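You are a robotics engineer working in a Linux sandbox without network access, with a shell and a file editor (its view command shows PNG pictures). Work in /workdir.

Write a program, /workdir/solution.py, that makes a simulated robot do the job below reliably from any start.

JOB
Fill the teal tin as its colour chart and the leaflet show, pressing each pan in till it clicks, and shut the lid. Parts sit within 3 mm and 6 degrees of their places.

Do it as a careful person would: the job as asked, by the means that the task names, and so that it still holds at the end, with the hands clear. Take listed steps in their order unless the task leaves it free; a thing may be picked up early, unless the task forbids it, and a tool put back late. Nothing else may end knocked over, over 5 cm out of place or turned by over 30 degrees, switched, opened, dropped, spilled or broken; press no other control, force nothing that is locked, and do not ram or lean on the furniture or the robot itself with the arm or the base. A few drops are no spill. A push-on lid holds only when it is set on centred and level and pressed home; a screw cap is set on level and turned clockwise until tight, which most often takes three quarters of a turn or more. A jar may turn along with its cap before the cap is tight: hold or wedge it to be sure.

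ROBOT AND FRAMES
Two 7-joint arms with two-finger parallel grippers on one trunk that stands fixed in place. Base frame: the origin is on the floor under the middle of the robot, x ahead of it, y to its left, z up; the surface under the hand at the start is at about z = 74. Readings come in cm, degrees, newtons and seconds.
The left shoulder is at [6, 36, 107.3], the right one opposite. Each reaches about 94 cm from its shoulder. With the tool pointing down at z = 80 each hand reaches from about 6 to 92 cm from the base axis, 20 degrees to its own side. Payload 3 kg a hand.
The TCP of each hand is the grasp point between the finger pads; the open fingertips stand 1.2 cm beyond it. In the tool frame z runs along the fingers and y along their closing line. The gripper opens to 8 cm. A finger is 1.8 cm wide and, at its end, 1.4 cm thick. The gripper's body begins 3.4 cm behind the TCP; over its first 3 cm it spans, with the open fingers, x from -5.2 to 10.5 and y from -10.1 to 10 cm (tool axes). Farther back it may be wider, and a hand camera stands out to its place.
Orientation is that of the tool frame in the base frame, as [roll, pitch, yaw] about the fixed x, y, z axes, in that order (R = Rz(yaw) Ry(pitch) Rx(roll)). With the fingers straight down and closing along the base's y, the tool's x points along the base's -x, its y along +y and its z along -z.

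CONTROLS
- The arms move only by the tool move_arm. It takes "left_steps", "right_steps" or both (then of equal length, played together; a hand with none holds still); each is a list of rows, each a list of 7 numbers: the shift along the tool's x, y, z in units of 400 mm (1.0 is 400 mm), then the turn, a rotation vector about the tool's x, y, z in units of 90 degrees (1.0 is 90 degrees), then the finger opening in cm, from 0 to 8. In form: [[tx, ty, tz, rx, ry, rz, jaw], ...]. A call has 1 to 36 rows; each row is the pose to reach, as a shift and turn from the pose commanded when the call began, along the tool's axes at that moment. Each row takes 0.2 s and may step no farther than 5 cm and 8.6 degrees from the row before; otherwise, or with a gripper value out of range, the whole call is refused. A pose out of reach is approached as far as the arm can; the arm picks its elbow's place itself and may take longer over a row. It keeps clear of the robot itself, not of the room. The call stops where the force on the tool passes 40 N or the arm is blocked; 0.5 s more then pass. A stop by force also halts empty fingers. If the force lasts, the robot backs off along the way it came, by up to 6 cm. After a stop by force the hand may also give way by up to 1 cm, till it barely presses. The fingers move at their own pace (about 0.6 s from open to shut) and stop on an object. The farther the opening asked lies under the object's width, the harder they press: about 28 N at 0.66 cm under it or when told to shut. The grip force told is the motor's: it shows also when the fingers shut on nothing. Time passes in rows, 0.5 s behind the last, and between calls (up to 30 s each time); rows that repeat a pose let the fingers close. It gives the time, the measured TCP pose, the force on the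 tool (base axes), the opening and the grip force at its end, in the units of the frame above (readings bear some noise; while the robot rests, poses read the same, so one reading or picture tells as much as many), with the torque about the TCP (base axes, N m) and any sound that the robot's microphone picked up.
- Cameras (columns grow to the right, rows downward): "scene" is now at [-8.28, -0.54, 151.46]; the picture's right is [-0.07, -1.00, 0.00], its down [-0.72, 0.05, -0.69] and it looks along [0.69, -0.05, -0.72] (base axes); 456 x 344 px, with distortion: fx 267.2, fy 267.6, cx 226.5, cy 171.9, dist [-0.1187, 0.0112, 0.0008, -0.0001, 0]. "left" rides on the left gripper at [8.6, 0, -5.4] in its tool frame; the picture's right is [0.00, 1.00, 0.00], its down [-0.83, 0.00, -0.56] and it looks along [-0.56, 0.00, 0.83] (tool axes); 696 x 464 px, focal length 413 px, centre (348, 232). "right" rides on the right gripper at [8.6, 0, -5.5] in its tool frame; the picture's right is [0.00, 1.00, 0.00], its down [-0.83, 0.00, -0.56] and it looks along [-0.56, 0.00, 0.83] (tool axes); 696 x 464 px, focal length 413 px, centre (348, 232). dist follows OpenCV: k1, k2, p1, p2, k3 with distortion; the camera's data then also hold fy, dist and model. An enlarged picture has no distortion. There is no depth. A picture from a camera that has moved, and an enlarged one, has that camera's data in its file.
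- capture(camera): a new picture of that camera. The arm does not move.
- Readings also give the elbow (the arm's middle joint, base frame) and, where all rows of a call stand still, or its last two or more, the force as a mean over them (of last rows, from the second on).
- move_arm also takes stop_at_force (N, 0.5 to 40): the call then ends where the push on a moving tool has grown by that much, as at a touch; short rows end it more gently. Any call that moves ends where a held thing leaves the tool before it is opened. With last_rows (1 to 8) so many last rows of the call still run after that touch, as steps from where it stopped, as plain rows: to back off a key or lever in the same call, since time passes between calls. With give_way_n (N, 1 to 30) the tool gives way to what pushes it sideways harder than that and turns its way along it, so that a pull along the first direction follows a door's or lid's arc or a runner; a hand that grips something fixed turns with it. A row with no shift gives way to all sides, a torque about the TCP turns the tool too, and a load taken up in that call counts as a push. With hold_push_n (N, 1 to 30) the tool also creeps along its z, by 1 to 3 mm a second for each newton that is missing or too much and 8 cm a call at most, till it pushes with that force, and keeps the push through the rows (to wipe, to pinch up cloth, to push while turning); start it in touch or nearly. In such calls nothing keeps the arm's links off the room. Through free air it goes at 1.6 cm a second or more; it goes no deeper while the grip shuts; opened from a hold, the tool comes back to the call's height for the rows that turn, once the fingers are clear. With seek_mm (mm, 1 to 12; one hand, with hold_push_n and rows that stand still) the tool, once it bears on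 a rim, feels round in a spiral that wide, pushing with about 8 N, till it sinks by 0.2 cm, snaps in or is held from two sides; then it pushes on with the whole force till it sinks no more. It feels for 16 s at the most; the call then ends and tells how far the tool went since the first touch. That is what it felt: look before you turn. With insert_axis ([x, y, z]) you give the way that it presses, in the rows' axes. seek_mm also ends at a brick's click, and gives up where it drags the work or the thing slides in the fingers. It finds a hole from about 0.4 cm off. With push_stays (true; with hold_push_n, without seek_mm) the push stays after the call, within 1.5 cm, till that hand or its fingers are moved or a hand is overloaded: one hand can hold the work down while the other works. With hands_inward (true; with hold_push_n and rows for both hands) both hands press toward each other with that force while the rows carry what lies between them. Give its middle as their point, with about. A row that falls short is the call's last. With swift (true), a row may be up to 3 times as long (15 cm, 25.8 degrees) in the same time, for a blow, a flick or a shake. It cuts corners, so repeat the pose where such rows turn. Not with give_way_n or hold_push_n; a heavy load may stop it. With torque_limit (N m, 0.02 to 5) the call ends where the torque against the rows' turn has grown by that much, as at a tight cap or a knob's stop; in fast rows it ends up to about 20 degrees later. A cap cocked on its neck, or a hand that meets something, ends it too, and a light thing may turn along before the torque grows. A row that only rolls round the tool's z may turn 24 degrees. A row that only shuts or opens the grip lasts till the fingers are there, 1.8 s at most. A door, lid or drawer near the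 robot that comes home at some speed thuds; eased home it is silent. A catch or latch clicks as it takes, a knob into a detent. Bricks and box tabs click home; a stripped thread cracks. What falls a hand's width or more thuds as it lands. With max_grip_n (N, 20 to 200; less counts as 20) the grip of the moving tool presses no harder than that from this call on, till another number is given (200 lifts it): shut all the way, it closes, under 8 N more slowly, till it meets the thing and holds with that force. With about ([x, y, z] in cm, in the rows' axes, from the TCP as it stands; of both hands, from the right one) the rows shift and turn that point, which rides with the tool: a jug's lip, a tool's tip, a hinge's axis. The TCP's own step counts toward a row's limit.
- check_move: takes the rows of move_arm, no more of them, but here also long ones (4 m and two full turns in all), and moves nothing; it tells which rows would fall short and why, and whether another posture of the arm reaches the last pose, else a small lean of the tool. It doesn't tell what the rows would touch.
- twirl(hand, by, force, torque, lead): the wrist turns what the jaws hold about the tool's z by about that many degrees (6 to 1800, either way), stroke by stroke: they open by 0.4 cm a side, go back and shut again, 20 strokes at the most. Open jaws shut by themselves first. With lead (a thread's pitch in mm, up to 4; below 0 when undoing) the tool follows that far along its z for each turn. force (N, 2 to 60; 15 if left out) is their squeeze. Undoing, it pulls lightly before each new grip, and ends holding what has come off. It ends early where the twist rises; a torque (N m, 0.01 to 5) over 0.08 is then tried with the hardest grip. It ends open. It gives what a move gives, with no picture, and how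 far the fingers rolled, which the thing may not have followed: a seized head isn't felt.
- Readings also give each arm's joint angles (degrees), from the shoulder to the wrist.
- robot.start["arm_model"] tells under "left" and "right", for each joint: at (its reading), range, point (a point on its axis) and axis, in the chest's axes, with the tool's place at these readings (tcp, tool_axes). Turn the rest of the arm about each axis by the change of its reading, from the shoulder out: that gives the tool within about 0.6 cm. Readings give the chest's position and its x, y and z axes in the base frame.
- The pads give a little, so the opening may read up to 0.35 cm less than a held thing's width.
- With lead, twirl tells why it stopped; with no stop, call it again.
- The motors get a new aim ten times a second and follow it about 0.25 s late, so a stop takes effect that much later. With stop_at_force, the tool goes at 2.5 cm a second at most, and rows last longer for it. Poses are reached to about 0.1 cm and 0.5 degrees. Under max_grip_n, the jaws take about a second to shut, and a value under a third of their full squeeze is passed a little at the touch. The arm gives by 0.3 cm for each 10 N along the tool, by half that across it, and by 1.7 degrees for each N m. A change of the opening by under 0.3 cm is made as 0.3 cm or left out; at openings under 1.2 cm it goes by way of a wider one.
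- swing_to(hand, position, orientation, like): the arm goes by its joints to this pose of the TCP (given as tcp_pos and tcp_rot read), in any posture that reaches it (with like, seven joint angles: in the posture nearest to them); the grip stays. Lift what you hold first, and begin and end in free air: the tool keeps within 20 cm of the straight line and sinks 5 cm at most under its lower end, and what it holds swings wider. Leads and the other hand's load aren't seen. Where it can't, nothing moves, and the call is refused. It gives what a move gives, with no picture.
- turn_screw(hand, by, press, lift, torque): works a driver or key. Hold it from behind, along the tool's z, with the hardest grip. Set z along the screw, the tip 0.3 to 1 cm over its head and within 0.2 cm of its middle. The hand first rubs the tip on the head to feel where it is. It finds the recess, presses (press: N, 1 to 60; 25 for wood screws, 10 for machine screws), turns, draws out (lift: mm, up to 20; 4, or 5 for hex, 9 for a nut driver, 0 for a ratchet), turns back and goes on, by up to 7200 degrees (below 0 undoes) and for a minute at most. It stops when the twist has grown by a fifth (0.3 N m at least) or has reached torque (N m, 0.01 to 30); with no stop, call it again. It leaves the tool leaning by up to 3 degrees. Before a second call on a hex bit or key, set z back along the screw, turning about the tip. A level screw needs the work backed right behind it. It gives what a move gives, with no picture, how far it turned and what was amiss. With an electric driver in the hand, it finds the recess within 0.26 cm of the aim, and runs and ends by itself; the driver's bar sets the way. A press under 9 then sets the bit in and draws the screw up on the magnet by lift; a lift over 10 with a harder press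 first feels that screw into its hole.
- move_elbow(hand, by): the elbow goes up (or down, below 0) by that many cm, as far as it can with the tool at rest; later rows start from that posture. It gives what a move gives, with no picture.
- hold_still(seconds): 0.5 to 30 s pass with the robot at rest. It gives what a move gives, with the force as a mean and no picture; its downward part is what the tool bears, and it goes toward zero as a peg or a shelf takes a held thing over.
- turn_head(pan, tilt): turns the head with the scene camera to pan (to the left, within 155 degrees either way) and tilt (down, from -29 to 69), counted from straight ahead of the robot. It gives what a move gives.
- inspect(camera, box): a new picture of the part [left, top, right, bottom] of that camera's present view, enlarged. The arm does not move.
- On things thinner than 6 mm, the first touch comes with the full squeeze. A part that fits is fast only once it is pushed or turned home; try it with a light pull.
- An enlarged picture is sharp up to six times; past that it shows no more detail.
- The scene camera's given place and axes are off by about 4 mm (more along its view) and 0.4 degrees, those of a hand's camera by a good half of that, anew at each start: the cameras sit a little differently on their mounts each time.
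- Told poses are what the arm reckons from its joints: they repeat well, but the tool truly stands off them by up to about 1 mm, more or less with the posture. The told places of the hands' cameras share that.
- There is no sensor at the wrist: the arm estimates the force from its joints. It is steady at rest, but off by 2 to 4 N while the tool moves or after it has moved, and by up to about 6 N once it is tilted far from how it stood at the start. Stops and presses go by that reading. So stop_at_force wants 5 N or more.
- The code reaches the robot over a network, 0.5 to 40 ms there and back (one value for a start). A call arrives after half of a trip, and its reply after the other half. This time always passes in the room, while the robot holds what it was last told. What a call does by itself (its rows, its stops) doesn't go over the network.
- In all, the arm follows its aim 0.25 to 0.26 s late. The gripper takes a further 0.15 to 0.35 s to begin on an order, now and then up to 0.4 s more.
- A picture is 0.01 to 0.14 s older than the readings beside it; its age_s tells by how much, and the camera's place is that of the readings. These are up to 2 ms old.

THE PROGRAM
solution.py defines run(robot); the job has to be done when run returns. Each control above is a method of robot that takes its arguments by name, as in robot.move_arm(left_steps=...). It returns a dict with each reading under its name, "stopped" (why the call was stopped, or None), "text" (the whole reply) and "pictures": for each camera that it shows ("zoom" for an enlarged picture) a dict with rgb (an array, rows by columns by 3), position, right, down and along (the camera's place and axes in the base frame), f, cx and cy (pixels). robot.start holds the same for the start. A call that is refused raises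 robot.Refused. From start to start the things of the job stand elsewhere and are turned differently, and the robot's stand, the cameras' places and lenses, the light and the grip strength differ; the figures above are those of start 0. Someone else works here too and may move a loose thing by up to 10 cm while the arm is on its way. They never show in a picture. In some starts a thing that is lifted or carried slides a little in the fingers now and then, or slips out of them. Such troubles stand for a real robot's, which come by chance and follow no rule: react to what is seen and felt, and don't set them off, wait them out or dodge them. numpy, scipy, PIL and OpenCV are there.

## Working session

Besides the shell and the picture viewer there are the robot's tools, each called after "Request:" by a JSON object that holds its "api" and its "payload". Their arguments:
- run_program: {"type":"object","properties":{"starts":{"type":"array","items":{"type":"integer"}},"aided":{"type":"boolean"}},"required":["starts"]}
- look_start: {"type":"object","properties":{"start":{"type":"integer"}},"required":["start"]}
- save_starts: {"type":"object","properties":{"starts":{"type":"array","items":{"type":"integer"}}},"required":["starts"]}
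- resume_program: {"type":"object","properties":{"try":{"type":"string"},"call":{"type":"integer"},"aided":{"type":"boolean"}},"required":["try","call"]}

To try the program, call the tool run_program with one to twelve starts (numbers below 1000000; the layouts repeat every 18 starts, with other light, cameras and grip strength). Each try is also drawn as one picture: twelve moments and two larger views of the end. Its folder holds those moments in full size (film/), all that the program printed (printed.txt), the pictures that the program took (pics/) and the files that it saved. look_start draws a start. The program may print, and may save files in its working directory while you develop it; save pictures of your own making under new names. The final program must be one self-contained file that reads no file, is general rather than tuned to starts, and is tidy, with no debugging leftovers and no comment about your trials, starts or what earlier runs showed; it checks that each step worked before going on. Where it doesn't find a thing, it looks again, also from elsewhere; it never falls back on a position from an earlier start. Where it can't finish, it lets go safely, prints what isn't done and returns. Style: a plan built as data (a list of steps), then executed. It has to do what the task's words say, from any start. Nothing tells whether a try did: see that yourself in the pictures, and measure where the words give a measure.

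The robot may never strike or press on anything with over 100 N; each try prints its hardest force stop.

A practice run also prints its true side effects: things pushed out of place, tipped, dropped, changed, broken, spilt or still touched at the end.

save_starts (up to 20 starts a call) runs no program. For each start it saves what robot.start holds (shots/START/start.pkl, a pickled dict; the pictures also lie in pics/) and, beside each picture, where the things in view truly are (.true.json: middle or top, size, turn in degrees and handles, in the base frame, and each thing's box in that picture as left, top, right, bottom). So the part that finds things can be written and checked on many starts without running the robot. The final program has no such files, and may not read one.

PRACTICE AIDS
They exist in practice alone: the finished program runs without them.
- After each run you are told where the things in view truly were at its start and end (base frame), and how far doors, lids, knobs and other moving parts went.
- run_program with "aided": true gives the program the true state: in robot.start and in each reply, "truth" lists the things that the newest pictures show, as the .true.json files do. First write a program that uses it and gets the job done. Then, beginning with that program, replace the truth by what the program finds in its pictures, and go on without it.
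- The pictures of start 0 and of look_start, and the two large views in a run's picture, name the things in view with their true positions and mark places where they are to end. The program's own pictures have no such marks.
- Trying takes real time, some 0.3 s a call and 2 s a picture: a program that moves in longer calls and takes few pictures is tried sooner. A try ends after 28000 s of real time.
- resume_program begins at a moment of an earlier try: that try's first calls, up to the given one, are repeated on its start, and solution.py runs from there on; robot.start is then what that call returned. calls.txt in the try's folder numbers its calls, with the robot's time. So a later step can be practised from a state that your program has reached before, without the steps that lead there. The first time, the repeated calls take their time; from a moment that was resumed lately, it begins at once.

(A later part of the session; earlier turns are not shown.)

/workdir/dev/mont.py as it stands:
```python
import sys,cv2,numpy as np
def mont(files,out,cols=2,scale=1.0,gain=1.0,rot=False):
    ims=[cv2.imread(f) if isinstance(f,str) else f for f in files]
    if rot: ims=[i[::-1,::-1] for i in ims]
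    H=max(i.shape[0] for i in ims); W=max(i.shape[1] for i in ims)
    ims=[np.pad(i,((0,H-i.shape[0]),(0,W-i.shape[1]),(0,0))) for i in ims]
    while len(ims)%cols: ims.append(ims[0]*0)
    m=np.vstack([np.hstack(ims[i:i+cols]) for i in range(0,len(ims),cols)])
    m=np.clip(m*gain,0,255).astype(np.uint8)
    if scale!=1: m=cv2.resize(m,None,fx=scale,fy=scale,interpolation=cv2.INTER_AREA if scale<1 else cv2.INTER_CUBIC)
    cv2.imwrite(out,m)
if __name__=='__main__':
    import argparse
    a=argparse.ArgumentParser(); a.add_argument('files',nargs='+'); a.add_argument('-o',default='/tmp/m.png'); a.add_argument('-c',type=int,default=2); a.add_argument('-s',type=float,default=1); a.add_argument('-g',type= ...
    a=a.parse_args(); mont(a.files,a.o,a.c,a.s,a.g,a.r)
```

```bash
cd /workdir && cat src/80_worker.py src/90_plan.py
```

```text
# ---------------------------------------------------------------- the work

TOUCH = 8.0


class Worker(Scout):
    """Takes the parts, sets them in and shuts the lid."""

    # --- taking and setting down

    def mind_load(self):
        """Makes sure that the hand still holds its part."""
        load = self.load
        if load and load.arm.opening < width_in(load.part.kind, load.held.inv()) - 0.6:
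            self.hints.append(load.arm.pose.p)
            self.load = None
            raise Trouble(f"the {load.part.kind.name} has slipped from the fingers")

    def weigh_up(self, view=None):
        """Measures how the part sits in the hand; tells whether it shows there."""
        self.mind_load()
        load = self.load
        arm, part = load.arm, load.part
        view = view or arm.see(arm.pose(load.held.p), 3 + 2 * np.linalg.norm(part.kind.half))
        guess = view.tool @ load.held
        fit = fit_edges(part.kind, guess, [view], (0.1, 0.05, 0.04), (0.4, 0.4, 0.4, 8, 8, 8))
        for x, z, turn in itertools.product((0, -0.5, 0.5), (0, 0.4), (0, -15, 15)):
            if fit.score > 0.85:
                break
            start = Pose(guess.p + view.tool.R @ (x, 0, z), rot(view.tool.R[:, 1], turn) @ guess.R)
            other = fit_edges(part.kind, start, [view], (0.4, 0.2, 0.1, 0.04), (1, 1, 1, 20, 20, 20))
            fit = other if other.score > fit.score + 0.03 else fit
        if fit.score > 0.5:
            part.pose = fit.pose
            if part.colour is None:
                read_paint(part, view)
            load.held = view.tool.inv() @ part.pose
        return fit.score > 0.5

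    def take(self, part, grasp):
        """Takes a part, unless a last look from above shows that it lies otherwise than planned for."""
        arm, planned = grasp.arm, part.pose
        part.tried.append(grasp.hold)
        self.go(arm, (planned @ grasp.hold).along((0, 0, -HOVER)), grasp.jaw)
        if not self.check(arm, part):
            self.strike_out(part)
            raise Trouble(f"the {part.kind.name} is not where it was")
        if planned.gap(part.pose)[0] > 0.5 or planned.gap(part.pose)[1] > 6:
            part.tried.pop()
            return
        pose = part.pose @ grasp.hold
        arm.move(pose.along((0, 0, -1.8)))
        self.strike_out(part)
        if arm.nudge(pose.p - arm.pose.p, step=0.45, stop_at_force=TOUCH):
            raise Trouble("the fingers have met something")
        arm.arrive(pose)
        arm.grip(0)
        self.load = Load(arm, part, clamped(part.kind, arm.pose.inv() @ part.pose, arm.opening))
        self.mind_load()
        arm.nudge(CARRY * UP, step=1.0)
        if not self.weigh_up():
            raise Trouble(f"the {part.kind.name} does not show in the hand")
        self.hints.pop()

    def let_go(self, play):
        """Opens the fingers a little and draws them off; the part counts as lying where it was let go."""
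        arm, part = self.load.arm, self.load.part
        part.pose, self.load = arm.pose @ self.load.held, None
        self.bench.parts.append(part)
        arm.grip(arm.opening + 0.13 + play)
        arm.nudge(HOVER * UP, step=1.2)
        return part

    def put_down(self, well=None, shun=None):
        """Sets the held part down where it is better to take, upright if that can be done."""
        bench, load = self.bench, self.load
        arm, part = load.arm, load.part
        rank = min(upright_rank(part.kind, part.pose.R), 2)
        choices = [(max(rank, 1), well), (max(rank, 1), None), (3, None), (4, None)]
        pose = next(filter(None, (bench.landing(arm, part, load.held, *choice, shun) for choice in choices)), None)
        if not pose:
            raise Trouble(f"there is no place to put the {part.kind.name} down")
        self.go(arm, pose.shifted(2.5 * UP))
        self.weigh_up()
        spot = pose(load.held.p)
        floor = bench.ground().top(spot + 2 * UP)[0]
        arm.nudge(UP * (floor + 0.1 - lowest(part.kind, arm.pose @ load.held)), stop_at_force=TOUCH)
        self.let_go(1.0)
        part.pose = at_rest(part.kind, part.pose, floor)
        self.find_again(arm, part)

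    def find_again(self, arm, part):
        """Enters a part that was let go as the hand's camera shows it."""
        if not self.check(arm, part):
            self.strike_out(part)
            self.take_stock(arm, arm.see(part.pose.p, 14))

    def fetch(self, well):
        """Takes the part for a well, or first does what it takes to get at it."""
        bench, part = self.bench, self.find_for(well)
        if well.catches(self.tin.pose.inv() @ part.pose) and not bench.fine_grasp(part, well):
            arm = bench.setters(well)[0]
            self.hover_over(arm, well, HOVER)
            return self.settle(arm, well, part)
        grasp = bench.next_grasp(part, well)
        if grasp:
            return self.take(part, grasp)
        blocker = bench.blocker(part)
        grasp = blocker and bench.next_grasp(blocker, shun=part)
        if grasp:
            return self.take(blocker, grasp)
        grasp = bench.any_grasp(part)
        if grasp:
            return self.take(part, grasp)
        if not self.examine(part) and (self.tin.covers(part.pose.p) or not self.bring_tin_near(part)):
            raise Trouble(f"no hand gets at the part for the {well.name}")

    # --- filling the tin

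    def set_in(self, well, entry):
        """Brings the held part over its well, steers it by both as one picture shows them, and lets it drop in."""
        def aim():
            pose = self.bench.entry(arm, well, load.held, -0.5, near=entry)
            if not pose:
                raise Trouble(f"the {kind.name} has shifted in the fingers")
            return pose

        def over(gap):
            pose = aim()
            return pose.shifted(UP * max(0.0, tin.pose.p[2] + gap - lowest(kind, pose @ load.held)))

        tin, load = self.tin, self.load
        arm, kind = load.arm, well.kind
        self.go_in_from_front(arm, over(CARRY))
        self.watch_tin(arm, well.seat.p * (1, 1, 0))
        self.weigh_up()
        for _ in range(3):
            arm.move(over(1.3), step=0.8)
            arm.nudge(over(0.7).p - arm.pose.p, stop_at_force=TOUCH)
            view = arm.see((tin.pose @ well.seat).p + 0.6 * UP, 4.5 + 2 * np.linalg.norm(kind.half))
            self.weigh_up(view)
            self.watch_marks(view.behind(load.boxes().grown(0.05).at(view.tool)))
            if aim().gap(arm.pose)[1] < 1.3:
                break
        foot = load.held(kind.foot)
        arm.nudge(over(0.12)(foot) - arm.pose(foot), stop_at_force=TOUCH)
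        arm.trim(foot, aim()(foot), 0.025)
        if arm.pose.p[2] > aim().p[2] + 0.06:
            arm.nudge(UP * (aim().p[2] - arm.pose.p[2]), step=0.2, stop_at_force=TOUCH)
        self.mind_load()
        self.settle(arm, well, self.let_go(0.4))

    def go_in_from_front(self, arm, pose):
        """To a pose over the tin; from outside it comes by the front, so as to carry little over the rest."""
        tin = self.tin
        gate = pose.shifted(tin.pose.R[:, 1] * (-Tin.HALF[1] - 2 - tin.pose.inv()(pose.p)[1]))
        if not tin.covers(arm.pose.p) and arm.room(Pose.stack([gate]), WIDE / 2, self.bench.obstacles())[0] > 0.9:
            self.go(arm, gate)
        self.go(arm, pose)

    def see_in(self, arm, well):
        """The pose, in the tin's frame, of the part in a well or on its rim; None if the camera shows none."""
        tin, kind = self.tin, well.kind
        self.watch_tin(arm, well.seat.p * (1, 1, 0))
        seat = tin.pose @ well.seat
        others = Boxes.union([w.kind.box.at(w.seat) for w in tin.wells if w.filled and w is not well])
        view = arm.see(seat.p + 0.5 * UP, 4.5 + 2 * np.linalg.norm(kind.half))
        fit = fit_in_well(kind, seat, view.behind((others + Tin.DECK).at(tin.pose)))
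        return tin.pose.inv() @ fit.pose if fit.score > 0.65 else None

    def hover_over(self, arm, well, height):
        """Brings the shut fingertips to that height over the part in a well."""
        top = (self.tin.pose @ well.seat).p + well.kind.half[0 if well.kind is BRUSH else 2] * UP
        holds = fine_holds(Part(well.kind, well.seat))
        entry = self.bench.entry(arm, well, holds[0].inv()) or self.bench.entry(arm, well, holds[1].inv())
        self.go(arm, Pose(top + (TIP + height) * UP, entry.R), 0.0)
        arm.grip(0)
        return top

    def stroke(self, arm, well, part):
        """Wipes a part that has caught on the rim of its well inward and round, with shut fingers and a light push."""
        top = self.hover_over(arm, well, HOVER)
        inward = (top - part.pose(part.kind.foot) + 0.5 * part.pose.R[:, 2]) * (1, 1, 0)
        arm.move(Pose((*top[:2], part.pose(part.kind.hull)[:, 2].max() + TIP + 0.1), arm.pose.R), step=1.0)
        way = [(0, 0, 0)] * 4 + [share * inward for share in (0.25, 0.5, 0.75, 1)]
        way += [inward + 0.12 * rot("z", turn) @ unit(inward) for turn in range(0, 361, 45)] + [inward]
        arm.play([Pose(np.array(shift) @ arm.pose.R) for shift in way], hold_push_n=6)
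        arm.nudge(HOVER * UP, step=1.0)

    def settle(self, arm, well, part):
        """Counts a well as filled once its part shows in it, and helps a part in that has caught on the rim."""
        bench, tin = self.bench, self.tin
        part.pose = tin.pose @ well.seat
        for strokes_left in (2, 1, 0):
            pose = self.see_in(arm, well)
            if not pose:
                break
            if well.seats(pose):
                bench.parts = [other for other in bench.parts if not tin.covers(other.pose.p)]
                well.filled = True
                return
            part.pose = tin.pose @ pose
            if part.kind is BRUSH or not strokes_left or not well.catches(pose):
                break
            self.stroke(arm, well, part)
        self.find_again(arm, part)
        raise Trouble(f"the {part.kind.name} has not dropped into its place")

    def fill(self, well):
        """Takes whatever step comes next on the part's way into its well, till it lies there."""
        for _ in range(12):
            if well.filled:
                return
            load, part = self.load, self.part_for(well)
            if not self.bench.setters(well):
                self.bring_tin_near()
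            elif not load:
                self.fetch(well)
            elif load.part is not part:
                self.put_down(shun=part)
            elif entry := self.bench.entry(load.arm, well, load.held, 0.0):
                self.set_in(well, entry)
            else:
                self.put_down(well)
        raise Trouble(f"the part for the {well.name} does not get there")

    def push_home(self, arm, top, depth, most):
        """Presses on a point with shut fingers, ever harder up to `most`, till it clicks; tells whether it did."""
        arm.move(Pose(top + (TIP + 0.3) * UP, arm.pose.R), step=1.0)
        free, pushed = arm.lift, 0.0
        try:
            for further in (0.3 + depth, *[0.2] * 8):
                stopped = arm.nudge(-further * UP, step=0.2, stop_at_force=30)
                pushed += further
                if arm.heard("snap", "click"):
                    return True
                if stopped or arm.lift - free > most:
                    break
            return False
        finally:
            arm.nudge((pushed + 2.0) * UP, step=0.8)

    def press(self, well):
        """Presses a pan in till it clicks; one that lies fully down and yields to no push is home already."""
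        self.fill(well)
        arm = self.bench.setters(well)[0]
        top = self.hover_over(arm, well, 1.65)
        if any(self.push_home(arm, top + 0.15 * UP, 1.0, 30) for _ in range(2)):
            return
        pose = self.see_in(arm, well)
        if not (pose and well.seats(pose, pressed=True)):
            well.filled = False
            self.hints.append(top)
            raise Trouble(f"the {well.name} does not click")

    # --- the tin and its lid

    def bring_tin_near(self, *needed):
        """Shifts the tin, if the hands would not reach all of it or the parts round it; tells whether it did."""
        bench = self.bench
        if self.load:
            self.put_down()
        for parts in ([part for part in bench.parts if bench.can_take(part, self.tin, *bench.parts)], needed):
            if bench.workable(0.5, parts):
                return False
            shift = bench.tin_shift(parts)
            if shift:
                self.drag_tin(*shift)
                return True
        raise Trouble("the tin cannot be brought within reach")

    def drag_tin(self, grasp, goal):
        """Pinches the tin's wall and slides the tin over the table."""
        tin, (arm, hold, jaw) = self.tin, grasp
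        self.go(arm, (tin.pose @ hold).shifted(HOVER * UP), jaw)
        self.watch_tin(arm, hold.p * (1, 1, 0))
        arm.move((tin.pose @ hold).shifted(UP))
        if arm.nudge((tin.pose @ hold).p - arm.pose.p, stop_at_force=TOUCH):
            raise Trouble("the fingers have met the tin")
        arm.grip(0)
        distance, angle = tin.pose.gap(goal)
        count = math.ceil(max(distance / 0.6, angle / 2.0, 1))
        try:
            arm.follow([tin.pose.toward(goal, (i + 1) / count) @ hold for i in range(count)])
        finally:
            self.place_tin(arm.pose @ hold.inv())
            arm.grip(jaw)
            arm.nudge(HOVER * UP, step=1.0)
        self.locate_tin()

    def lid_way(self):
        way = self.bench.lid_push()
        if not way:
            raise Trouble("no hand gets at the lid")
        return way

    def lower_lid(self):
        """Pushes the lid over from behind, till it lies on its clasp."""
        if not self.bench.lid_push():
            self.bring_tin_near()
        arm, path = self.lid_way()
        self.go(arm, path[0], 0.0)
        arm.grip(0)
        try:
            arm.follow(arm.between(arm.pose, path[1], 1.0), stop_at_force=TOUCH)
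            arm.follow(arm.between(arm.pose, path[2], 0.4) + path[3:])
        except Trouble:
            arm.nudge(UP * (path[0].p[2] + 2 - arm.pose.p[2]), step=2.0)
            raise
        self.tin.angle = Tin.AJAR

    def snap_lid(self):
        arm, path = self.lid_way()
        self.go(arm, path[-1], 0.0)
        top = np.array([*arm.pose.p[:2], self.tin.pose.p[2] + Tin.HINGE[2] + Tin.LID_DEPTH])
        if not self.push_home(arm, top + 1.4 * UP, 1.8, 25):
            raise Trouble("the lid does not click shut")

    # --- when something goes wrong

    def recover(self, again):
        """Lifts the hands off whatever they met; after a bump, or when trouble comes again, looks round anew."""
        bumped = any(arm.reply["stopped"] for arm in self.arms)
        with suppress(Trouble):
            self.mind_load()
        for arm in self.arms:
            if arm.pose.p[2] < self.bench.table + 8:
                with suppress(Trouble):
                    if not self.load and arm.opening > arm.jaw + 0.3:
                        arm.grip(arm.opening + 1.0)
                    arm.nudge(3 * UP, step=1.0)
        if (bumped or again) and self.tin.pose and self.tin.angle > Tin.AJAR:
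            with suppress(Trouble):
                self.park()
                self.locate_tin()

    def clear_hands(self):
        if self.load:
            self.put_down()
        self.park()


# ---------------------------------------------------------------- the plan

Step = namedtuple("Step", "what action args", defaults=[()])
ATTEMPTS = 10


def make_plan(worker):
    tin = worker.tin
    plan = [Step("measure the hand cameras", worker.find_lenses),
            Step("survey the table", worker.survey_table),
            Step("find the tin", worker.locate_tin),
            Step("read the colour chart", worker.read_chart),
            Step("find the parts", worker.find_all),
            Step("bring the tin within reach", worker.bring_tin_near)]
    for well in tin.wells:
        plan.append(Step(f"set in the {well.name}", worker.fill, (well,)))
        if well.kind.rim:
            plan.append(Step(f"press in the {well.name}", worker.press, (well,)))
    return plan + [Step("find the filled tin", worker.locate_tin),
                   Step("lower the lid", worker.lower_lid),
                   Step("press the lid shut", worker.snap_lid),
                   Step("clear the hands", worker.clear_hands)]


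def carry_out(step, worker):
    """Does one step, anew after each trouble; tells whether it is done."""
    for attempt in range(ATTEMPTS):
        try:
            step.action(*step.args)
            return True
        except Trouble as trouble:
            print(f"{step.what}: {trouble}")
            worker.recover(again=attempt > 1)
    return False


def run(robot):
    worker = Worker(robot)
    plan = make_plan(worker)
    for index, step in enumerate(plan):
        if not carry_out(step, worker):
            carry_out(plan[-1], worker)
            print("Not done: " + "; ".join(rest.what for rest in plan[index:-1] or plan[-1:]))
            return
    print("The tin is filled and shut.")
```

```bash
cd /workdir && cat /tmp/col2.py; ls /tmp/col*; cat dev/lib.py; cat dev/hooks.py; cat dev/drops.py; cat dev/ed.py; ls -d tries/* | tail -15
```

```text
exec(open('/workdir/dev/lib.py').read())
rows=pickle.load(open('/tmp/col.pkl','rb'))
print('odd ones'); 
for d,n,tilt,dist,old,new,W,sc in rows:
    if (tilt>40 or new.min()>0.62 or old.min()>0.63) and max(sc)>0.7: print(d,n,int(tilt),int(dist),old,new,np.round(sc,2))
good=[r for r in rows if r[2]<40 and r[7][0]>0.7 and r[5].min()<0.75]; print(len(good))
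for k,name in ((4,'old'),(5,'new')):
  for gain in (1.0,1.05,1.1,1.15):
    G=np.array([[colour_gap(r[k]/gain,w) for w in r[6]] for r in good]); S=np.sort(G,1)
    print(name,gain,'best gap pct50/99/max',np.percentile(S[:,0],(50,99,100)).round(1),'margin min/1%',np.percentile(S[:,1]-S[:,0],(0,1,5)).round(1))
G=np.array([[colour_gap(r[4]/1.1,w) for w in r[6]] for r in good]); idx=G.argmin(1)
for i in range(12):
    a=np.array([r[4] for r,j in zip(good,idx) if j==i]); w=np.array([r[6][i] for r,j in zip(good,idx) if j==i]); print(i,len(a),a.mean(0),a.std(0),w.mean(0),w.std(0))
/tmp/col.pkl
/tmp/col.py
/tmp/col2.py
import glob,pickle,json,sys,time
for _f in sorted(glob.glob('/workdir/src/*.py')): exec(compile(open(_f).read(),_f,'exec'))
sys.path.insert(0,'/workdir/dev')
from mont import mont
np.set_printoptions(precision=3,suppress=True,linewidth=170)
def loadpic(path):
    d=json.load(open(path[:-4]+'.json')); d['rgb']=cv2.imread(path)[...,::-1].copy(); return d
def draw(view,pts,img=None,col=(0,255,0),gain=1.4):
    if img is None: img=np.clip(view.rgb[...,::-1]*gain,0,255).astype(np.uint8).copy()
    for u,v in view.project(pts).reshape(-1,2):
        if 0<=u<img.shape[1] and 0<=v<img.shape[0]: cv2.circle(img,(int(u*16-8),int(v*16-8)),14,col,-1,cv2.LINE_AA,4)
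    return img
def unpack(d):
    v=View(dict(position=d['p'],right=d['R'][:,0],down=d['R'][:,1],along=d['R'][:,2],f=d['f'][0],fy=d['f'][1],cx=d['centre'][0],cy=d['centre'][1],rgb=d['rgb']))
    v.hidden=Boxes(*d['hid']); return v
def truthpose(t): return level(*t['centre'],t['yaw'])
def dataset():
    out={}
    for d in sorted(glob.glob('/workdir/runs/009_*')+glob.glob('/workdir/runs/010_*')+glob.glob('/workdir/runs/011_*')):
        s=int(d.split('start')[1]); o=pickle.load(open(d+'/out.pkl','rb'))
        for c in ('scene','left','right'):
            for t in json.load(open(f'/workdir/shots/{s%18}/pics/000_{c}.true.json'))['things']: o['truth'].setdefault(t['name'],t)
        o['scene']=[unpack(v) for v in o['scene']]; o['views']=[(a,b,k,[unpack(v) for v in vs]) for a,b,k,vs in o['views']]
        out[s%18]=o
    return dict(sorted(out.items()))
def stitch(vs):
    t=vs[1:]; c=t[0].centre; W,H=int(696+196*696/380),int(464+170*696/380)
    img=np.zeros((H,W,3),np.uint8)
    for v in t:
        d=c-v.centre; M=np.float32([[1,0,d[0]],[0,1,d[1]]])
        w=cv2.warpAffine(v.rgb,M,(W,H),flags=cv2.INTER_CUBIC,borderMode=cv2.BORDER_REPLICATE); m=cv2.warpAffine(np.ones(v.rgb.shape[:2],np.uint8),M,(W,H),flags=cv2.INTER_NEAREST)
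        img[m>0]=w[m>0]
    return unpack(dict(p=t[0].camera.p,R=t[0].camera.R,f=t[0].f,centre=c,rgb=img,hid=(t[0].hidden.c,t[0].hidden.R,t[0].hidden.h)))
def crop(v,point,r=60,k=3):
    u,w=np.clip(v.project(point),r,v.size-r).astype(int)
    return View(dict(position=v.eye,right=v.camera.R[:,0],down=v.camera.R[:,1],along=v.camera.R[:,2],f=v.f[0]*k,cx=(v.centre[0]-u+r)*k,cy=(v.centre[1]-w+r)*k,rgb=cv2.resize(v.rgb[w-r:w+r,u-r:u+r],None,fx=k,fy=k,interpolation=cv2.INTER_CUBIC)))
def plan_view(b,extra=(),k=7,centre=None,size=(62,90)):
    c=np.mean([x.p for x in b.boards],0) if centre is None else centre
    img=np.full((int(size[0]*k),int(size[1]*k),3),255,np.uint8)
    px=lambda P:np.column_stack([(c[1]+size[1]/2-P[:,1])*k,(c[0]+size[0]*0.55-P[:,0])*k]).astype(np.int32)
    def boxes(B,col):
        for cc,R,h in zip(B.c,B.R,B.h):
            P=cc+(np.array(list(itertools.product((-1,1),repeat=3)))*h)@R.T; cv2.polylines(img,[cv2.convexHull(px(P))],True,col,1,cv2.LINE_AA)
    boxes(b.board_boxes(),(0,140,200)); boxes(b.fixtures(),(150,150,150)); boxes(b.tin.boxes(),(130,130,0)); boxes(b.loose(),(0,0,0))
    for p in b.parts: cv2.putText(img,getattr(p,'name','').replace('large ','')[:4]+(' %d'%p.pose.tilt if p.pose.tilt>3 else ''),tuple(map(int,px(p.pose.p[None])[0]+(-12,-12))),0,0.4,(0,0,200))
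    for a in b.arms: cv2.circle(img,tuple(map(int,px(a.shoulder[None])[0])),int(79.4*k),(0,200,0),1)
    cv2.polylines(img,[px(b.edge(np.array([(0,-60,0),(0,60,0.)])))],False,(0,0,0),1)
    for B in extra: boxes(B,(255,0,255))
    return img
KIND={k.name:k for k in (*KINDS,BRUSH)}
class Run:
    def __init__(s,pat):
        s.d=sorted(glob.glob('/workdir/runs/'+pat))[-1]; s.g=pickle.load(open(s.d+'/dbg.pkl','rb')); s.fits=s.g['views']
        s.files=dict(zip([int(l.split()[0]) for l in open(s.d+'/calls.txt') if 'inspect' in l],sorted(glob.glob(s.d+'/pics/*_zoom.png'),key=lambda f:int(f.split('/')[-1].split('_')[0]))))
    def view(s,n,hidden=None):
        v=View(loadpic(s.files[n])); p,R,tp,tR,o,side=s.g['cams'][n]; v.camera=Pose(p,R); v.tool=Pose(tp,tR); v.opening=o; v.side=side; v.n=n
        v.hidden=Boxes(*hidden) if hidden else fingers(o).grown(0.08).at(v.tool); return v
    def case(s,f):
        who,c,ns,hs,name,p0,p1,filled=f
        thing=KIND.get(name) or Tin()
        if name=='tin':
            for w,x in zip(thing.wells,filled): w.filled=x
        return thing,[s.view(n,h) for n,h in zip(ns,hs)],Pose(*p0),Pose(*p1)
    def at(s,n,who=None): return [s.case(f) for f in s.fits if f[2][-1]==n and who in (None,f[0])]
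    def show(s,n,who=None,gain=1.3):
        img=None
        for (t,vs,p0,p1) in s.at(n,who):
            v=vs[-1]; P=t.edges(p1,v).at(p1).points; img=draw(v,P[v.sees(P)],img,(0,255,0) if not isinstance(t,Tin) else (0,0,255),gain)
        return img if img is not None else draw(s.view(n),np.zeros((0,3)),gain=gain)
    def bench(s,key,L=None):
        o=s.g['states'][key]; L=int(s.d.split('start')[1])%18
        class R_: pass
        r=R_(); r.start=pickle.load(open(f'/workdir/shots/{L}/start.pkl','rb')); arms=[Arm(r,x) for x in ('left','right')]
        for a,(p,op,jaw) in zip(arms,o['arms']): a.pose,a.opening,a.jaw=Pose(*p),op,jaw
        b=Bench(arms,o['table']); b.boards=[Pose(*x) for x in o['boards']]; b.edge=Pose(*o['edge']); b.walls=BEYOND_TABLE.at(b.edge); b.leaflet=o['leaflet'] and Pose(*o['leaflet']); b.tin.pose=Pose(*o['tin']); b.tin.angle=o['angle']; b.rests=Boxes(*o['rests'])
        b.parts=[Part(KIND[k],Pose(*p),c) for k,p,c in o['parts']]
        for w,(c,f) in zip(b.tin.wells,o['wells']): w.colour,w.filled=c,f
        return b


# ======== development hooks
import time as _time, pickle as _pickle, traceback as _tb, functools as _ft, sys as _sys
np.set_printoptions(precision=2, suppress=True, linewidth=200)
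class _G: f=None; depth=0; worker=None; pics=0; calls=0; t0=_time.time(); views=[]; truth=None
def _log(*a):
    if _G.f is None: _G.f=open('log.txt','w')
    print('%4.0f c%-4d'%(_time.time()-_G.t0,_G.calls)+' '*_G.depth,*a,file=_G.f,flush=True)
def _s(x):
    if isinstance(x,Pose): return '(%s y%.1f t%.1f)'%(x.p,x.yaw,min(x.tilt,180-x.tilt)) if x.p.ndim==1 else 'stack'
    if isinstance(x,Part): return '%s%s%s'%(x.kind.name,_s(x.pose),'' if x.colour is None else x.colour)
    if isinstance(x,Well): return x.name
    if isinstance(x,Arm): return x.side
    if isinstance(x,Grasp): return 'G(%s %s %.1f)'%(x.arm.side,_s(x.hold),x.jaw)
    if isinstance(x,Fit): return 'Fit(%s s%.2f n%d)'%(_s(x.pose),x.score,x.seen)
    if isinstance(x,(list,tuple)): return '['+' '.join(map(_s,x[:3]))+']'
    if isinstance(x,(View,Boxes)) or callable(x): return type(x).__name__
    return str(x)
def _trace(cls,names):
    for n in names.split():
        def mk(f,n):
            @_ft.wraps(f)
            def g(self,*a,**k):
                _log(n,*map(_s,a)); _G.depth+=1
                try: r=f(self,*a,**k)
                except Trouble as e: _G.depth-=1; _log('!!',n,e); raise
                _G.depth-=1
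                if r is not None: _log('=',_s(r))
                return r
            return g
        setattr(cls,n,mk(getattr(cls,n),n))
_trace(Scout,'survey_table locate_tin read_chart check scan find_all examine')
_trace(Worker,'take put_down set_in see_in fill push_home bring_tin_near lower_lid snap_lid stroke settle recover find_again')
_fe=fit_edges
def fit_edges(thing,pose,views,*a,**k):
    r=_fe(thing,pose,views,*a,**k); who=_sys._getframe(1).f_code.co_name
    if who in('weigh_up','watch_tin','lies_in','locate_tin','watch_marks'):
        _log(who,'p%s'%getattr(views[-1],'n','?'),_s(r),'d',r.pose.p-pose.p,'%.1f'%pose.gap(r.pose)[1])
        _G.views.append((who,_G.calls,[getattr(v,'n',None) for v in views],[(v.hidden.c,v.hidden.R,v.hidden.h) for v in views],getattr(thing,'name','tin'),(pose.p,pose.R),(r.pose.p,r.pose.R),[w.filled for w in _G.worker.tin.wells]))
    return r
_fw=fit_in_well
def fit_in_well(kind,pose,view):
    r=_fw(kind,pose,view); views=[view]; pose=pose.shifted(0.1*UP)
    _log('lies_in','p%s'%view.n,_s(r),'d',r.pose.p-pose.p,'%.1f'%pose.gap(r.pose)[1])
    _G.views.append(('lies_in',_G.calls,[view.n],[(v.hidden.c,v.hidden.R,v.hidden.h) for v in views],kind.name,(pose.p,pose.R),(r.pose.p,r.pose.R),[w.filled for w in _G.worker.tin.wells]))
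    return r
_fp=fit_part
def fit_part(kind,pose,views,*a,**k):
    r=_fp(kind,pose,views,*a,**k); who=_sys._getframe(1).f_code.co_name
    if who in('check','examine'):
        _log(who,'p%s'%getattr(views[-1],'n','?'),_s(r),'d',r.pose.p-pose.p,'%.1f'%pose.gap(r.pose)[1])
        _G.views.append((who,_G.calls,[getattr(v,'n',None) for v in views],[(v.hidden.c,v.hidden.R,v.hidden.h) for v in views],kind.name,(pose.p,pose.R),(r.pose.p,r.pose.R),[w.filled for w in _G.worker.tin.wells]))
    return r
_see=Arm.see; _cams={}
def _see2(self,*a,**k):
    v=_see(self,*a,**k); v.n=_G.calls; _cams[v.n]=(v.camera.p,v.camera.R,v.tool.p,v.tool.R,self.opening,self.side); return v
Arm.see=_see2
_lg=Worker.let_go
def _lg2(self,play):
    l=self.load; w=[w for w in self.tin.wells if not w.filled]; P=self.tin.pose.inv()@l.arm.pose@l.held
    if w: _log('RELEASE',w[0].name,P(l.part.kind.foot)-w[0].seat.p*(1,1,0),'yaw %.1f tilt %.1f'%(wrap(P.yaw,180),P.tilt),'held',l.held.p)
    return _lg(self,play)
Worker.let_go=_lg2
_fl=Arm.find_lens
def _fl2(self):
    r=_fl(self); _log('lens',self.side,r,self.lens); return r
Arm.find_lens=_fl2
class _Robot:
    def __init__(s,r): s._r=r; s.start=r.start; s.Refused=r.Refused
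    def __getattr__(s,n):
        f=getattr(s._r,n)
        def g(**k):
            r=f(**k); _G.calls+=1
            if n in('move_arm','move_elbow','swing_to'):
                h=k.get('hand') or ('left' if 'left_steps' in k else 'right')
                ex=[l[:150] for l in r['text'].split('\n') if l and not l.startswith(('left_','right_','chest','head','clock','left joints allow','right joints allow','stops so far')) and (n!='move_elbow' or 'out of reach' not in l)]
                _log('.',h[0],len(k[h+'_steps']) if n=='move_arm' else n,np.array(r[h+'_tcp_pos']),np.array(r[h+'_tcp_rot']).round(1),'F',np.array(r[h+'_contact_force']).round(0),'o',r[h+'_opening'],'t',r['clock'],'j',np.array(r[h+'_joint angles']).round(0).astype(int),'e',np.array(r[h+'_elbow']).round(0).astype(int),*ex)
            return r
        return g
_run=run; _wi=Worker.__init__
def _wi2(self,robot): _wi(self,robot); _G.worker=self
Worker.__init__=_wi2
_co=carry_out; _states={}
def _state(w):
    pk=lambda p:p and (p.p,p.R); b=w.bench
    return dict(table=b.table,boards=[pk(x) for x in b.boards],edge=pk(b.edge),leaflet=pk(b.leaflet),tin=pk(b.tin.pose),angle=b.tin.angle,rests=(b.rests.c,b.rests.R,b.rests.h),middle=w.middle,lens=[a.lens for a in w.arms],
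      parts=[(p.kind.name,pk(p.pose),p.colour) for p in b.parts],wells=[(x.colour,x.filled) for x in b.tin.wells],arms=[(pk(a.pose),a.opening,a.jaw) for a in w.arms],calls=_G.calls)
def carry_out(step,worker):
    _log('#### STEP',step.what); _states[step.what]=_state(worker); return _co(step,worker)
def run(robot):
    _G.t0=_time.time()
    try: _run(_Robot(robot))
    except Exception: _log(_tb.format_exc()); print(_tb.format_exc()[-900:])
    _states['end']=_state(_G.worker)
    _pickle.dump(dict(views=_G.views,cams=_cams,states=_states),open('dbg.pkl','wb')); print('calls',_G.calls,'real %.0f s'%(_time.time()-_G.t0))


# ======== development: drop some parts on the way
_gi=Worker.go_in_from_front; _drop={'n':0}
def _gi2(self,arm,pose):
    _drop['n']+=1
    if _drop['n'] in (2,5,9,13,17,19) or (self.load.part.kind is BRUSH and not _drop.get('b')):
        _drop['b']=self.load.part.kind is BRUSH
        rng=np.random.default_rng(_drop['n']+int(abs(self.tin.pose.p[0])*10))
        mid=arm.pose.toward(pose,rng.uniform(0.0,0.5)); mid=Pose((*mid.p[:2],self.bench.table+rng.uniform(8,13)),arm.pose.R@rot('y',rng.uniform(-20,20))@rot('x',rng.uniform(-20,20)))
        with suppress(Trouble):
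            self.go(arm,mid); _log('DEVDROP',self.load.part.kind.name,arm.pose.p)
            arm.grip(arm.opening+1.0); arm.grip(0)
    return _gi(self,arm,pose)
Worker.go_in_from_front=_gi2
def sub(f,a,b):
    f='/workdir/src/'+f if '/' not in f else f
    import glob
    f=glob.glob(f+'*')[0]
    s=open(f).read(); assert s.count(a)==1,(f,a,s.count(a)); open(f,'w').write(s.replace(a,b))
def between(f,a,b,new):
    import glob
    f=glob.glob('/workdir/src/'+f+'*')[0]
    s=open(f).read(); i=s.index(a); j=s.index(b,i+1); assert s.count(a)==1,(a,s.count(a)); open(f,'w').write(s[:i]+new+s[j:])ls: cannot access 'tries/*': No such file or directory
```

```bash
cd /workdir && cp -r src src_bak4 && cat /tmp/col.py; ls runs | tail -30; cat src/30_views.py
```

```text
exec(open('/workdir/dev/lib.py').read())
rows=[]
def variants(kind,pose,view):
    top = kind.half[2] * UP
    if angle_between(pose.R[:, 2], view.eye - pose(top)) > 68: return None
    rim=pose(kind.points - kind.normals * kind.rim / 2 + top); inner=pose(kind.points - kind.normals * 0.45 + top)
    s=view.sees(rim)&view.sees(inner)
    if s.mean()<0.4: return None
    a,c=view.colours(inner[s],0.5),view.colours(rim[s],0.5)
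    return np.median(a/np.maximum(c,1),0)
for d in sorted(glob.glob('/workdir/runs/02[1-4]*')):
    r=Run(d.split('/')[-1]); b=r.bench('end'); W=np.array([w.colour for w in b.tin.wells[:12]])
    last={}
    for f in r.fits:
        if f[0]=='check' and f[4]=='pan' and f[2][-1] in r.files: last[f[2][-1]]=f
    for n,f in last.items():
        t,vs,p0,p1=r.case(f); v=vs[0]
        P=p1 if p1.R[:,2]@(v.eye-p1.p)>0 else p1@FLIP
        old=paint_colour(t,P,v); new=variants(t,P,v)
        if old is None or new is None: continue
        sc=[fit_edges(t,Q,[v],(0.05,),(0.3,0.3,0.3,3,3,3)).score for Q in (P,P@FLIP)]
        rows.append((d[-11:],n,P.tilt,np.linalg.norm(v.eye-P.p),old,new,W,sc))
pickle.dump(rows,open('/tmp/col.pkl','wb')); print(len(rows))
017_start39
017_start41
018_start38
018_start41
018_start48
018_start51
019_start4
019_start8
020_start0
020_start7
021_start55
021_start57
021_start60
021_start63
021_start64
021_start65
021_start67
021_start68
021_start70
021_start71
022_start38
022_start57
022_start64
023_start0
023_start4
023_start57
024_start30
024_start4
024_start57
024_start8
# ---------------------------------------------------------------- pictures and edge fitting

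class View:
    """One picture with its camera; the camera's axes are right, down and along."""

    def __init__(self, picture):
        u, _, vt = np.linalg.svd(np.column_stack([picture[k] for k in ("right", "down", "along")]))
        self.camera = Pose(picture["position"], u @ vt)
        self.f = np.array([picture["f"], picture.get("fy", picture["f"])], float)
        self.centre = np.array([picture["cx"], picture["cy"]], float)
        self.dist = picture.get("dist")
        self.rgb = np.asarray(picture["rgb"])[..., :3]
        self.size = np.array(self.rgb.shape[1::-1], float)
        self.hidden = Boxes()
        self._smooth, self._grain = {}, {}

    @property
    def eye(self):
        return self.camera.p

    def behind(self, boxes):
        """The same picture, with more known to be in the way."""
        view = copy.copy(self)
        view.hidden = self.hidden + boxes
        return view

    def box(self, point, width):
        """The part of this picture that shows `width` cm round a point."""
        half = self.size / 2 * np.clip(width * self.scale(point) / self.size[0], 1 / 6, 1)
        middle = np.clip(self.project(point), half, self.size - half)
        return [float(x) for x in (*(middle - half), *(middle + half))]

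    def smooth(self, sigma):
        if sigma not in self._smooth:
            self._smooth[sigma] = cv2.GaussianBlur(self.rgb.astype(np.float32), (0, 0), sigma)
        return self._smooth[sigma]

    def project(self, points):
        q = (np.asarray(points, float) - self.eye) @ self.camera.R
        xy = q[..., :2] / np.maximum(q[..., 2:], 1e-3)
        if self.dist is not None:
            r2 = np.minimum((xy * xy).sum(-1, keepdims=True), 2.5)
            xy = xy * (1 + self.dist[0] * r2 + self.dist[1] * r2 * r2)
        return xy * self.f + self.centre

    def rays(self, pixels):
        xy = (np.asarray(pixels, float) - self.centre) / self.f
        return np.concatenate([xy, np.ones_like(xy[..., :1])], -1) @ self.camera.R.T

    def on_level(self, pixels, z):
        rays = self.rays(pixels)
        return self.eye + rays * ((z - self.eye[2]) / np.minimum(rays[..., 2:], -1e-3))

    def scale(self, point):
        """Pixels to the cm at that point."""
        return self.f[0] / max((np.asarray(point) - self.eye) @ self.camera.R[:, 2], 1.0)

    def frames(self, points, border=3.0):
        uv = self.project(points)
        return ((uv > border) & (uv < self.size - border)).all(-1)

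    def sees(self, points, border=3.0):
        points = np.asarray(points, float).reshape(-1, 3)
        return self.frames(points, border) & ~self.hidden.hide(self.eye, points)

    def pixels(self, uv, sigma=0.8):
        """Colours at picture places, given as rows by columns by 2."""
        uv = np.clip(uv - 0.5, -5, 5000).astype(np.float32)
        return cv2.remap(self.smooth(sigma), uv[..., 0], uv[..., 1], cv2.INTER_LINEAR, borderMode=cv2.BORDER_REPLICATE)

    def slopes(self, lines, across):
        """How the colour changes along lines of pixels, each the mean of five lines side by side."""
        profile = sum(self.pixels(lines + k * across) for k in (-2, -1, 0, 1, 2)) / 5
        slope = (profile[:, 2:] - profile[:, :-2]) / 2
        return slope, np.sqrt((slope * slope).mean(2))

    def grain(self, spread):
        """The strength of the changes that plain surfaces show."""
        if spread not in self._grain:
            lines = np.stack(np.meshgrid(np.arange(0.3, self.size[0]), np.arange(8.3, self.size[1], 12)), -1)
            self._grain[spread] = float(np.median(self.slopes(lines, np.array([0, spread]))[1]))
        return self._grain[spread]

    def colours(self, points, sigma=0.8):
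        return self.pixels(self.project(points).reshape(1, -1, 2), sigma)[0]


class Edges:
    """Points on a thing's edges, with the way along each edge and the way across it.

    `across` points to the side that is brighter, and `signed` (0 to 1) tells how sure that is.
    """

    round = False

    def __init__(self, points=(), along=(), across=(), signed=()):
        self.points, self.along, self.across = (np.array(a, float).reshape(-1, 3) for a in (points, along, across))
        self.signed = np.broadcast_to(np.array(signed, float), len(self.points))

    @staticmethod
    def line(a, b, across, signed=1, step=0.15, trim=0.1):
        a, b = np.array(a, float), np.array(b, float)
        length = np.linalg.norm(b - a)
        t = np.linspace(trim, length - trim, max(2, round(length / step)))[:, None]
        return Edges(a + unit(b - a) * t, [unit(b - a)] * len(t), [across] * len(t), signed)

    @staticmethod
    def ring(corners, bright_outside, **how):
        """The sides of a level polygon whose corners run anticlockwise."""
        sides = zip(corners, np.roll(corners, -1, 0))
        way = 1 if bright_outside else -1
        return sum((Edges.line(a, b, way * unit(np.cross(b - a, UP)), **how) for a, b in sides), Edges())

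    def _fields(self):
        return self.points, self.along, self.across, self.signed

    def __add__(self, other):
        return Edges(*(np.concatenate(pair) for pair in zip(self._fields(), other._fields())))

    def __getitem__(self, keep):
        return Edges(*(field[keep] for field in self._fields()))

    def __len__(self):
        return len(self.points)

    def at(self, pose):
        return Edges(pose(self.points), self.along @ pose.R.T, self.across @ pose.R.T, self.signed)

    def edges(self, pose, view):
        return self


class Trace:
    """Where one picture shows changes of colour near a thing's edges."""

    PEAKS = 3

    def __init__(self, view, edges, pose, reach):
        world = edges.at(pose)
        seen = view.sees(world.points)
        self.view, self.edges, world = view, edges[seen], world[seen]
        self.scale = view.scale(pose.p)
        if not len(world):
            return
        uv = view.project(world.points)
        along = unit(view.project(world.points + 0.02 * world.along) - uv)
        normal = along[:, ::-1] * (1, -1)
        side = ((view.project(world.points + 0.02 * world.across) - uv) * normal).sum(1, keepdims=True)
        self.normal, self.origin = normal * np.where(side < 0, -1, 1), uv
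        half = int(np.clip(reach * self.scale, 3, 70)) + 2
        steps = np.arange(-half, half + 1.0)
        line = uv[:, None] + steps[:, None] * self.normal[:, None]
        spread = round(np.clip(0.03 * self.scale, 1, 3))
        slope, strength = view.slopes(line, spread * along[:, None])
        brighter = slope @ np.array([0.25, 0.25, 0.5]) > 0
        floor = 0.1 + 2.0 * view.grain(spread)
        strength = strength * (1 - world.signed[:, None] * ~brighter)
        before, here, after = strength[:, :-2], strength[:, 1:-1], strength[:, 2:]
        peaks = np.where((here >= before) & (here > after), here, 0)
        place = steps[2:-2] + np.clip(0.5 * (before - after) / np.minimum(before - 2 * here + after, -1e-6), -0.5, 0.5)
        best = np.argsort(-peaks, 1)[:, :self.PEAKS]
        self.offset = np.take_along_axis(place, best, 1)
        height = np.take_along_axis(peaks, best, 1)
        self.trust = np.clip(height / floor - 1, 0, 1) * np.sqrt(height / np.maximum(height[:, :1], 1e-6))

    def misfit(self, pose, width):
        """For each edge point: the pixels to the best matching change of colour, and its weight."""
        moved = ((self.view.project(pose(self.edges.points)) - self.origin) * self.normal).sum(1)
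        off = self.offset - moved[:, None]
        weight = self.trust / (1 + (off / max(width * self.scale, 0.7)) ** 2) ** 2
        pick = weight.argmax(1)[:, None]
        return np.take_along_axis(off, pick, 1)[:, 0], np.take_along_axis(weight, pick, 1)[:, 0]

    def slopes(self, pose):
        """How each edge point moves across its edge with a shift (cm) and a turn (degrees) of the thing."""
        points = pose(self.edges.points)
        q = (points - self.view.eye) @ self.view.camera.R
        n = self.normal * self.view.f / q[:, 2:]
        shift = np.column_stack([n, -(n * q[:, :2]).sum(1) / q[:, 2]]) @ self.view.camera.R.T
        return np.hstack([shift, np.radians(np.cross(points - pose.p, shift))])


Fit = namedtuple("Fit", "pose score seen spread")
FREE = (3.0, 3.0, 3.0, 30.0, 30.0, 30.0)
NEARLY_LEVEL = (0.5, 0.5, 0.2, 0.3, 0.3, 2.0)


def fit_edges(thing, pose, views, reaches, slack=FREE, tight=0.025):
    """Moves a thing till its edges lie on those of the pictures.

    thing.edges(pose, view) gives its edges in its own frame; a round thing is not turned about its z.
    `reaches` are the ever narrower search widths; `slack` tells how far it may plausibly lie off `pose`
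    (shift and turn, base axes).
    The score is the share of its edges that were met within `tight`.
    """
    prior, stiffness = pose, np.diag(1 / np.array(slack) ** 2)
    traces, normal_matrix = [], stiffness
    for reach in reaches:
        traces = [t for t in (Trace(v, thing.edges(pose, v), pose, reach) for v in views) if len(t.edges)]
        if not traces:
            return Fit(pose, 0.0, 0, np.array(slack))
        for width in (0.6 * reach, 0.4 * reach, 0.25 * reach, 0.2 * reach):
            normal_matrix = stiffness.copy()
            normal_matrix[3:, 3:] += 1e4 * thing.round * np.outer(pose.R[:, 2], pose.R[:, 2])
            pull = stiffness @ np.r_[prior.p - pose.p, rotvec(prior.R @ pose.R.T)]
            for trace in traces:
                off, weight = trace.misfit(pose, width)
                slopes = trace.slopes(pose)
                weight = weight / max(width * trace.scale, 1.0) ** 2
                normal_matrix += slopes.T @ (slopes * weight[:, None])
                pull += slopes.T @ (off * weight)
            step = np.linalg.solve(normal_matrix, pull)
            pose = Pose(pose.p + step[:3], from_rotvec(step[3:]) @ pose.R)
    met = np.concatenate([t.misfit(pose, max(2 * tight, 2.0 / t.scale))[1] for t in traces])
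    return Fit(pose, float(np.minimum(1.5 * met, 1).mean()), len(met), np.sqrt(np.diag(np.linalg.inv(normal_matrix))))
```

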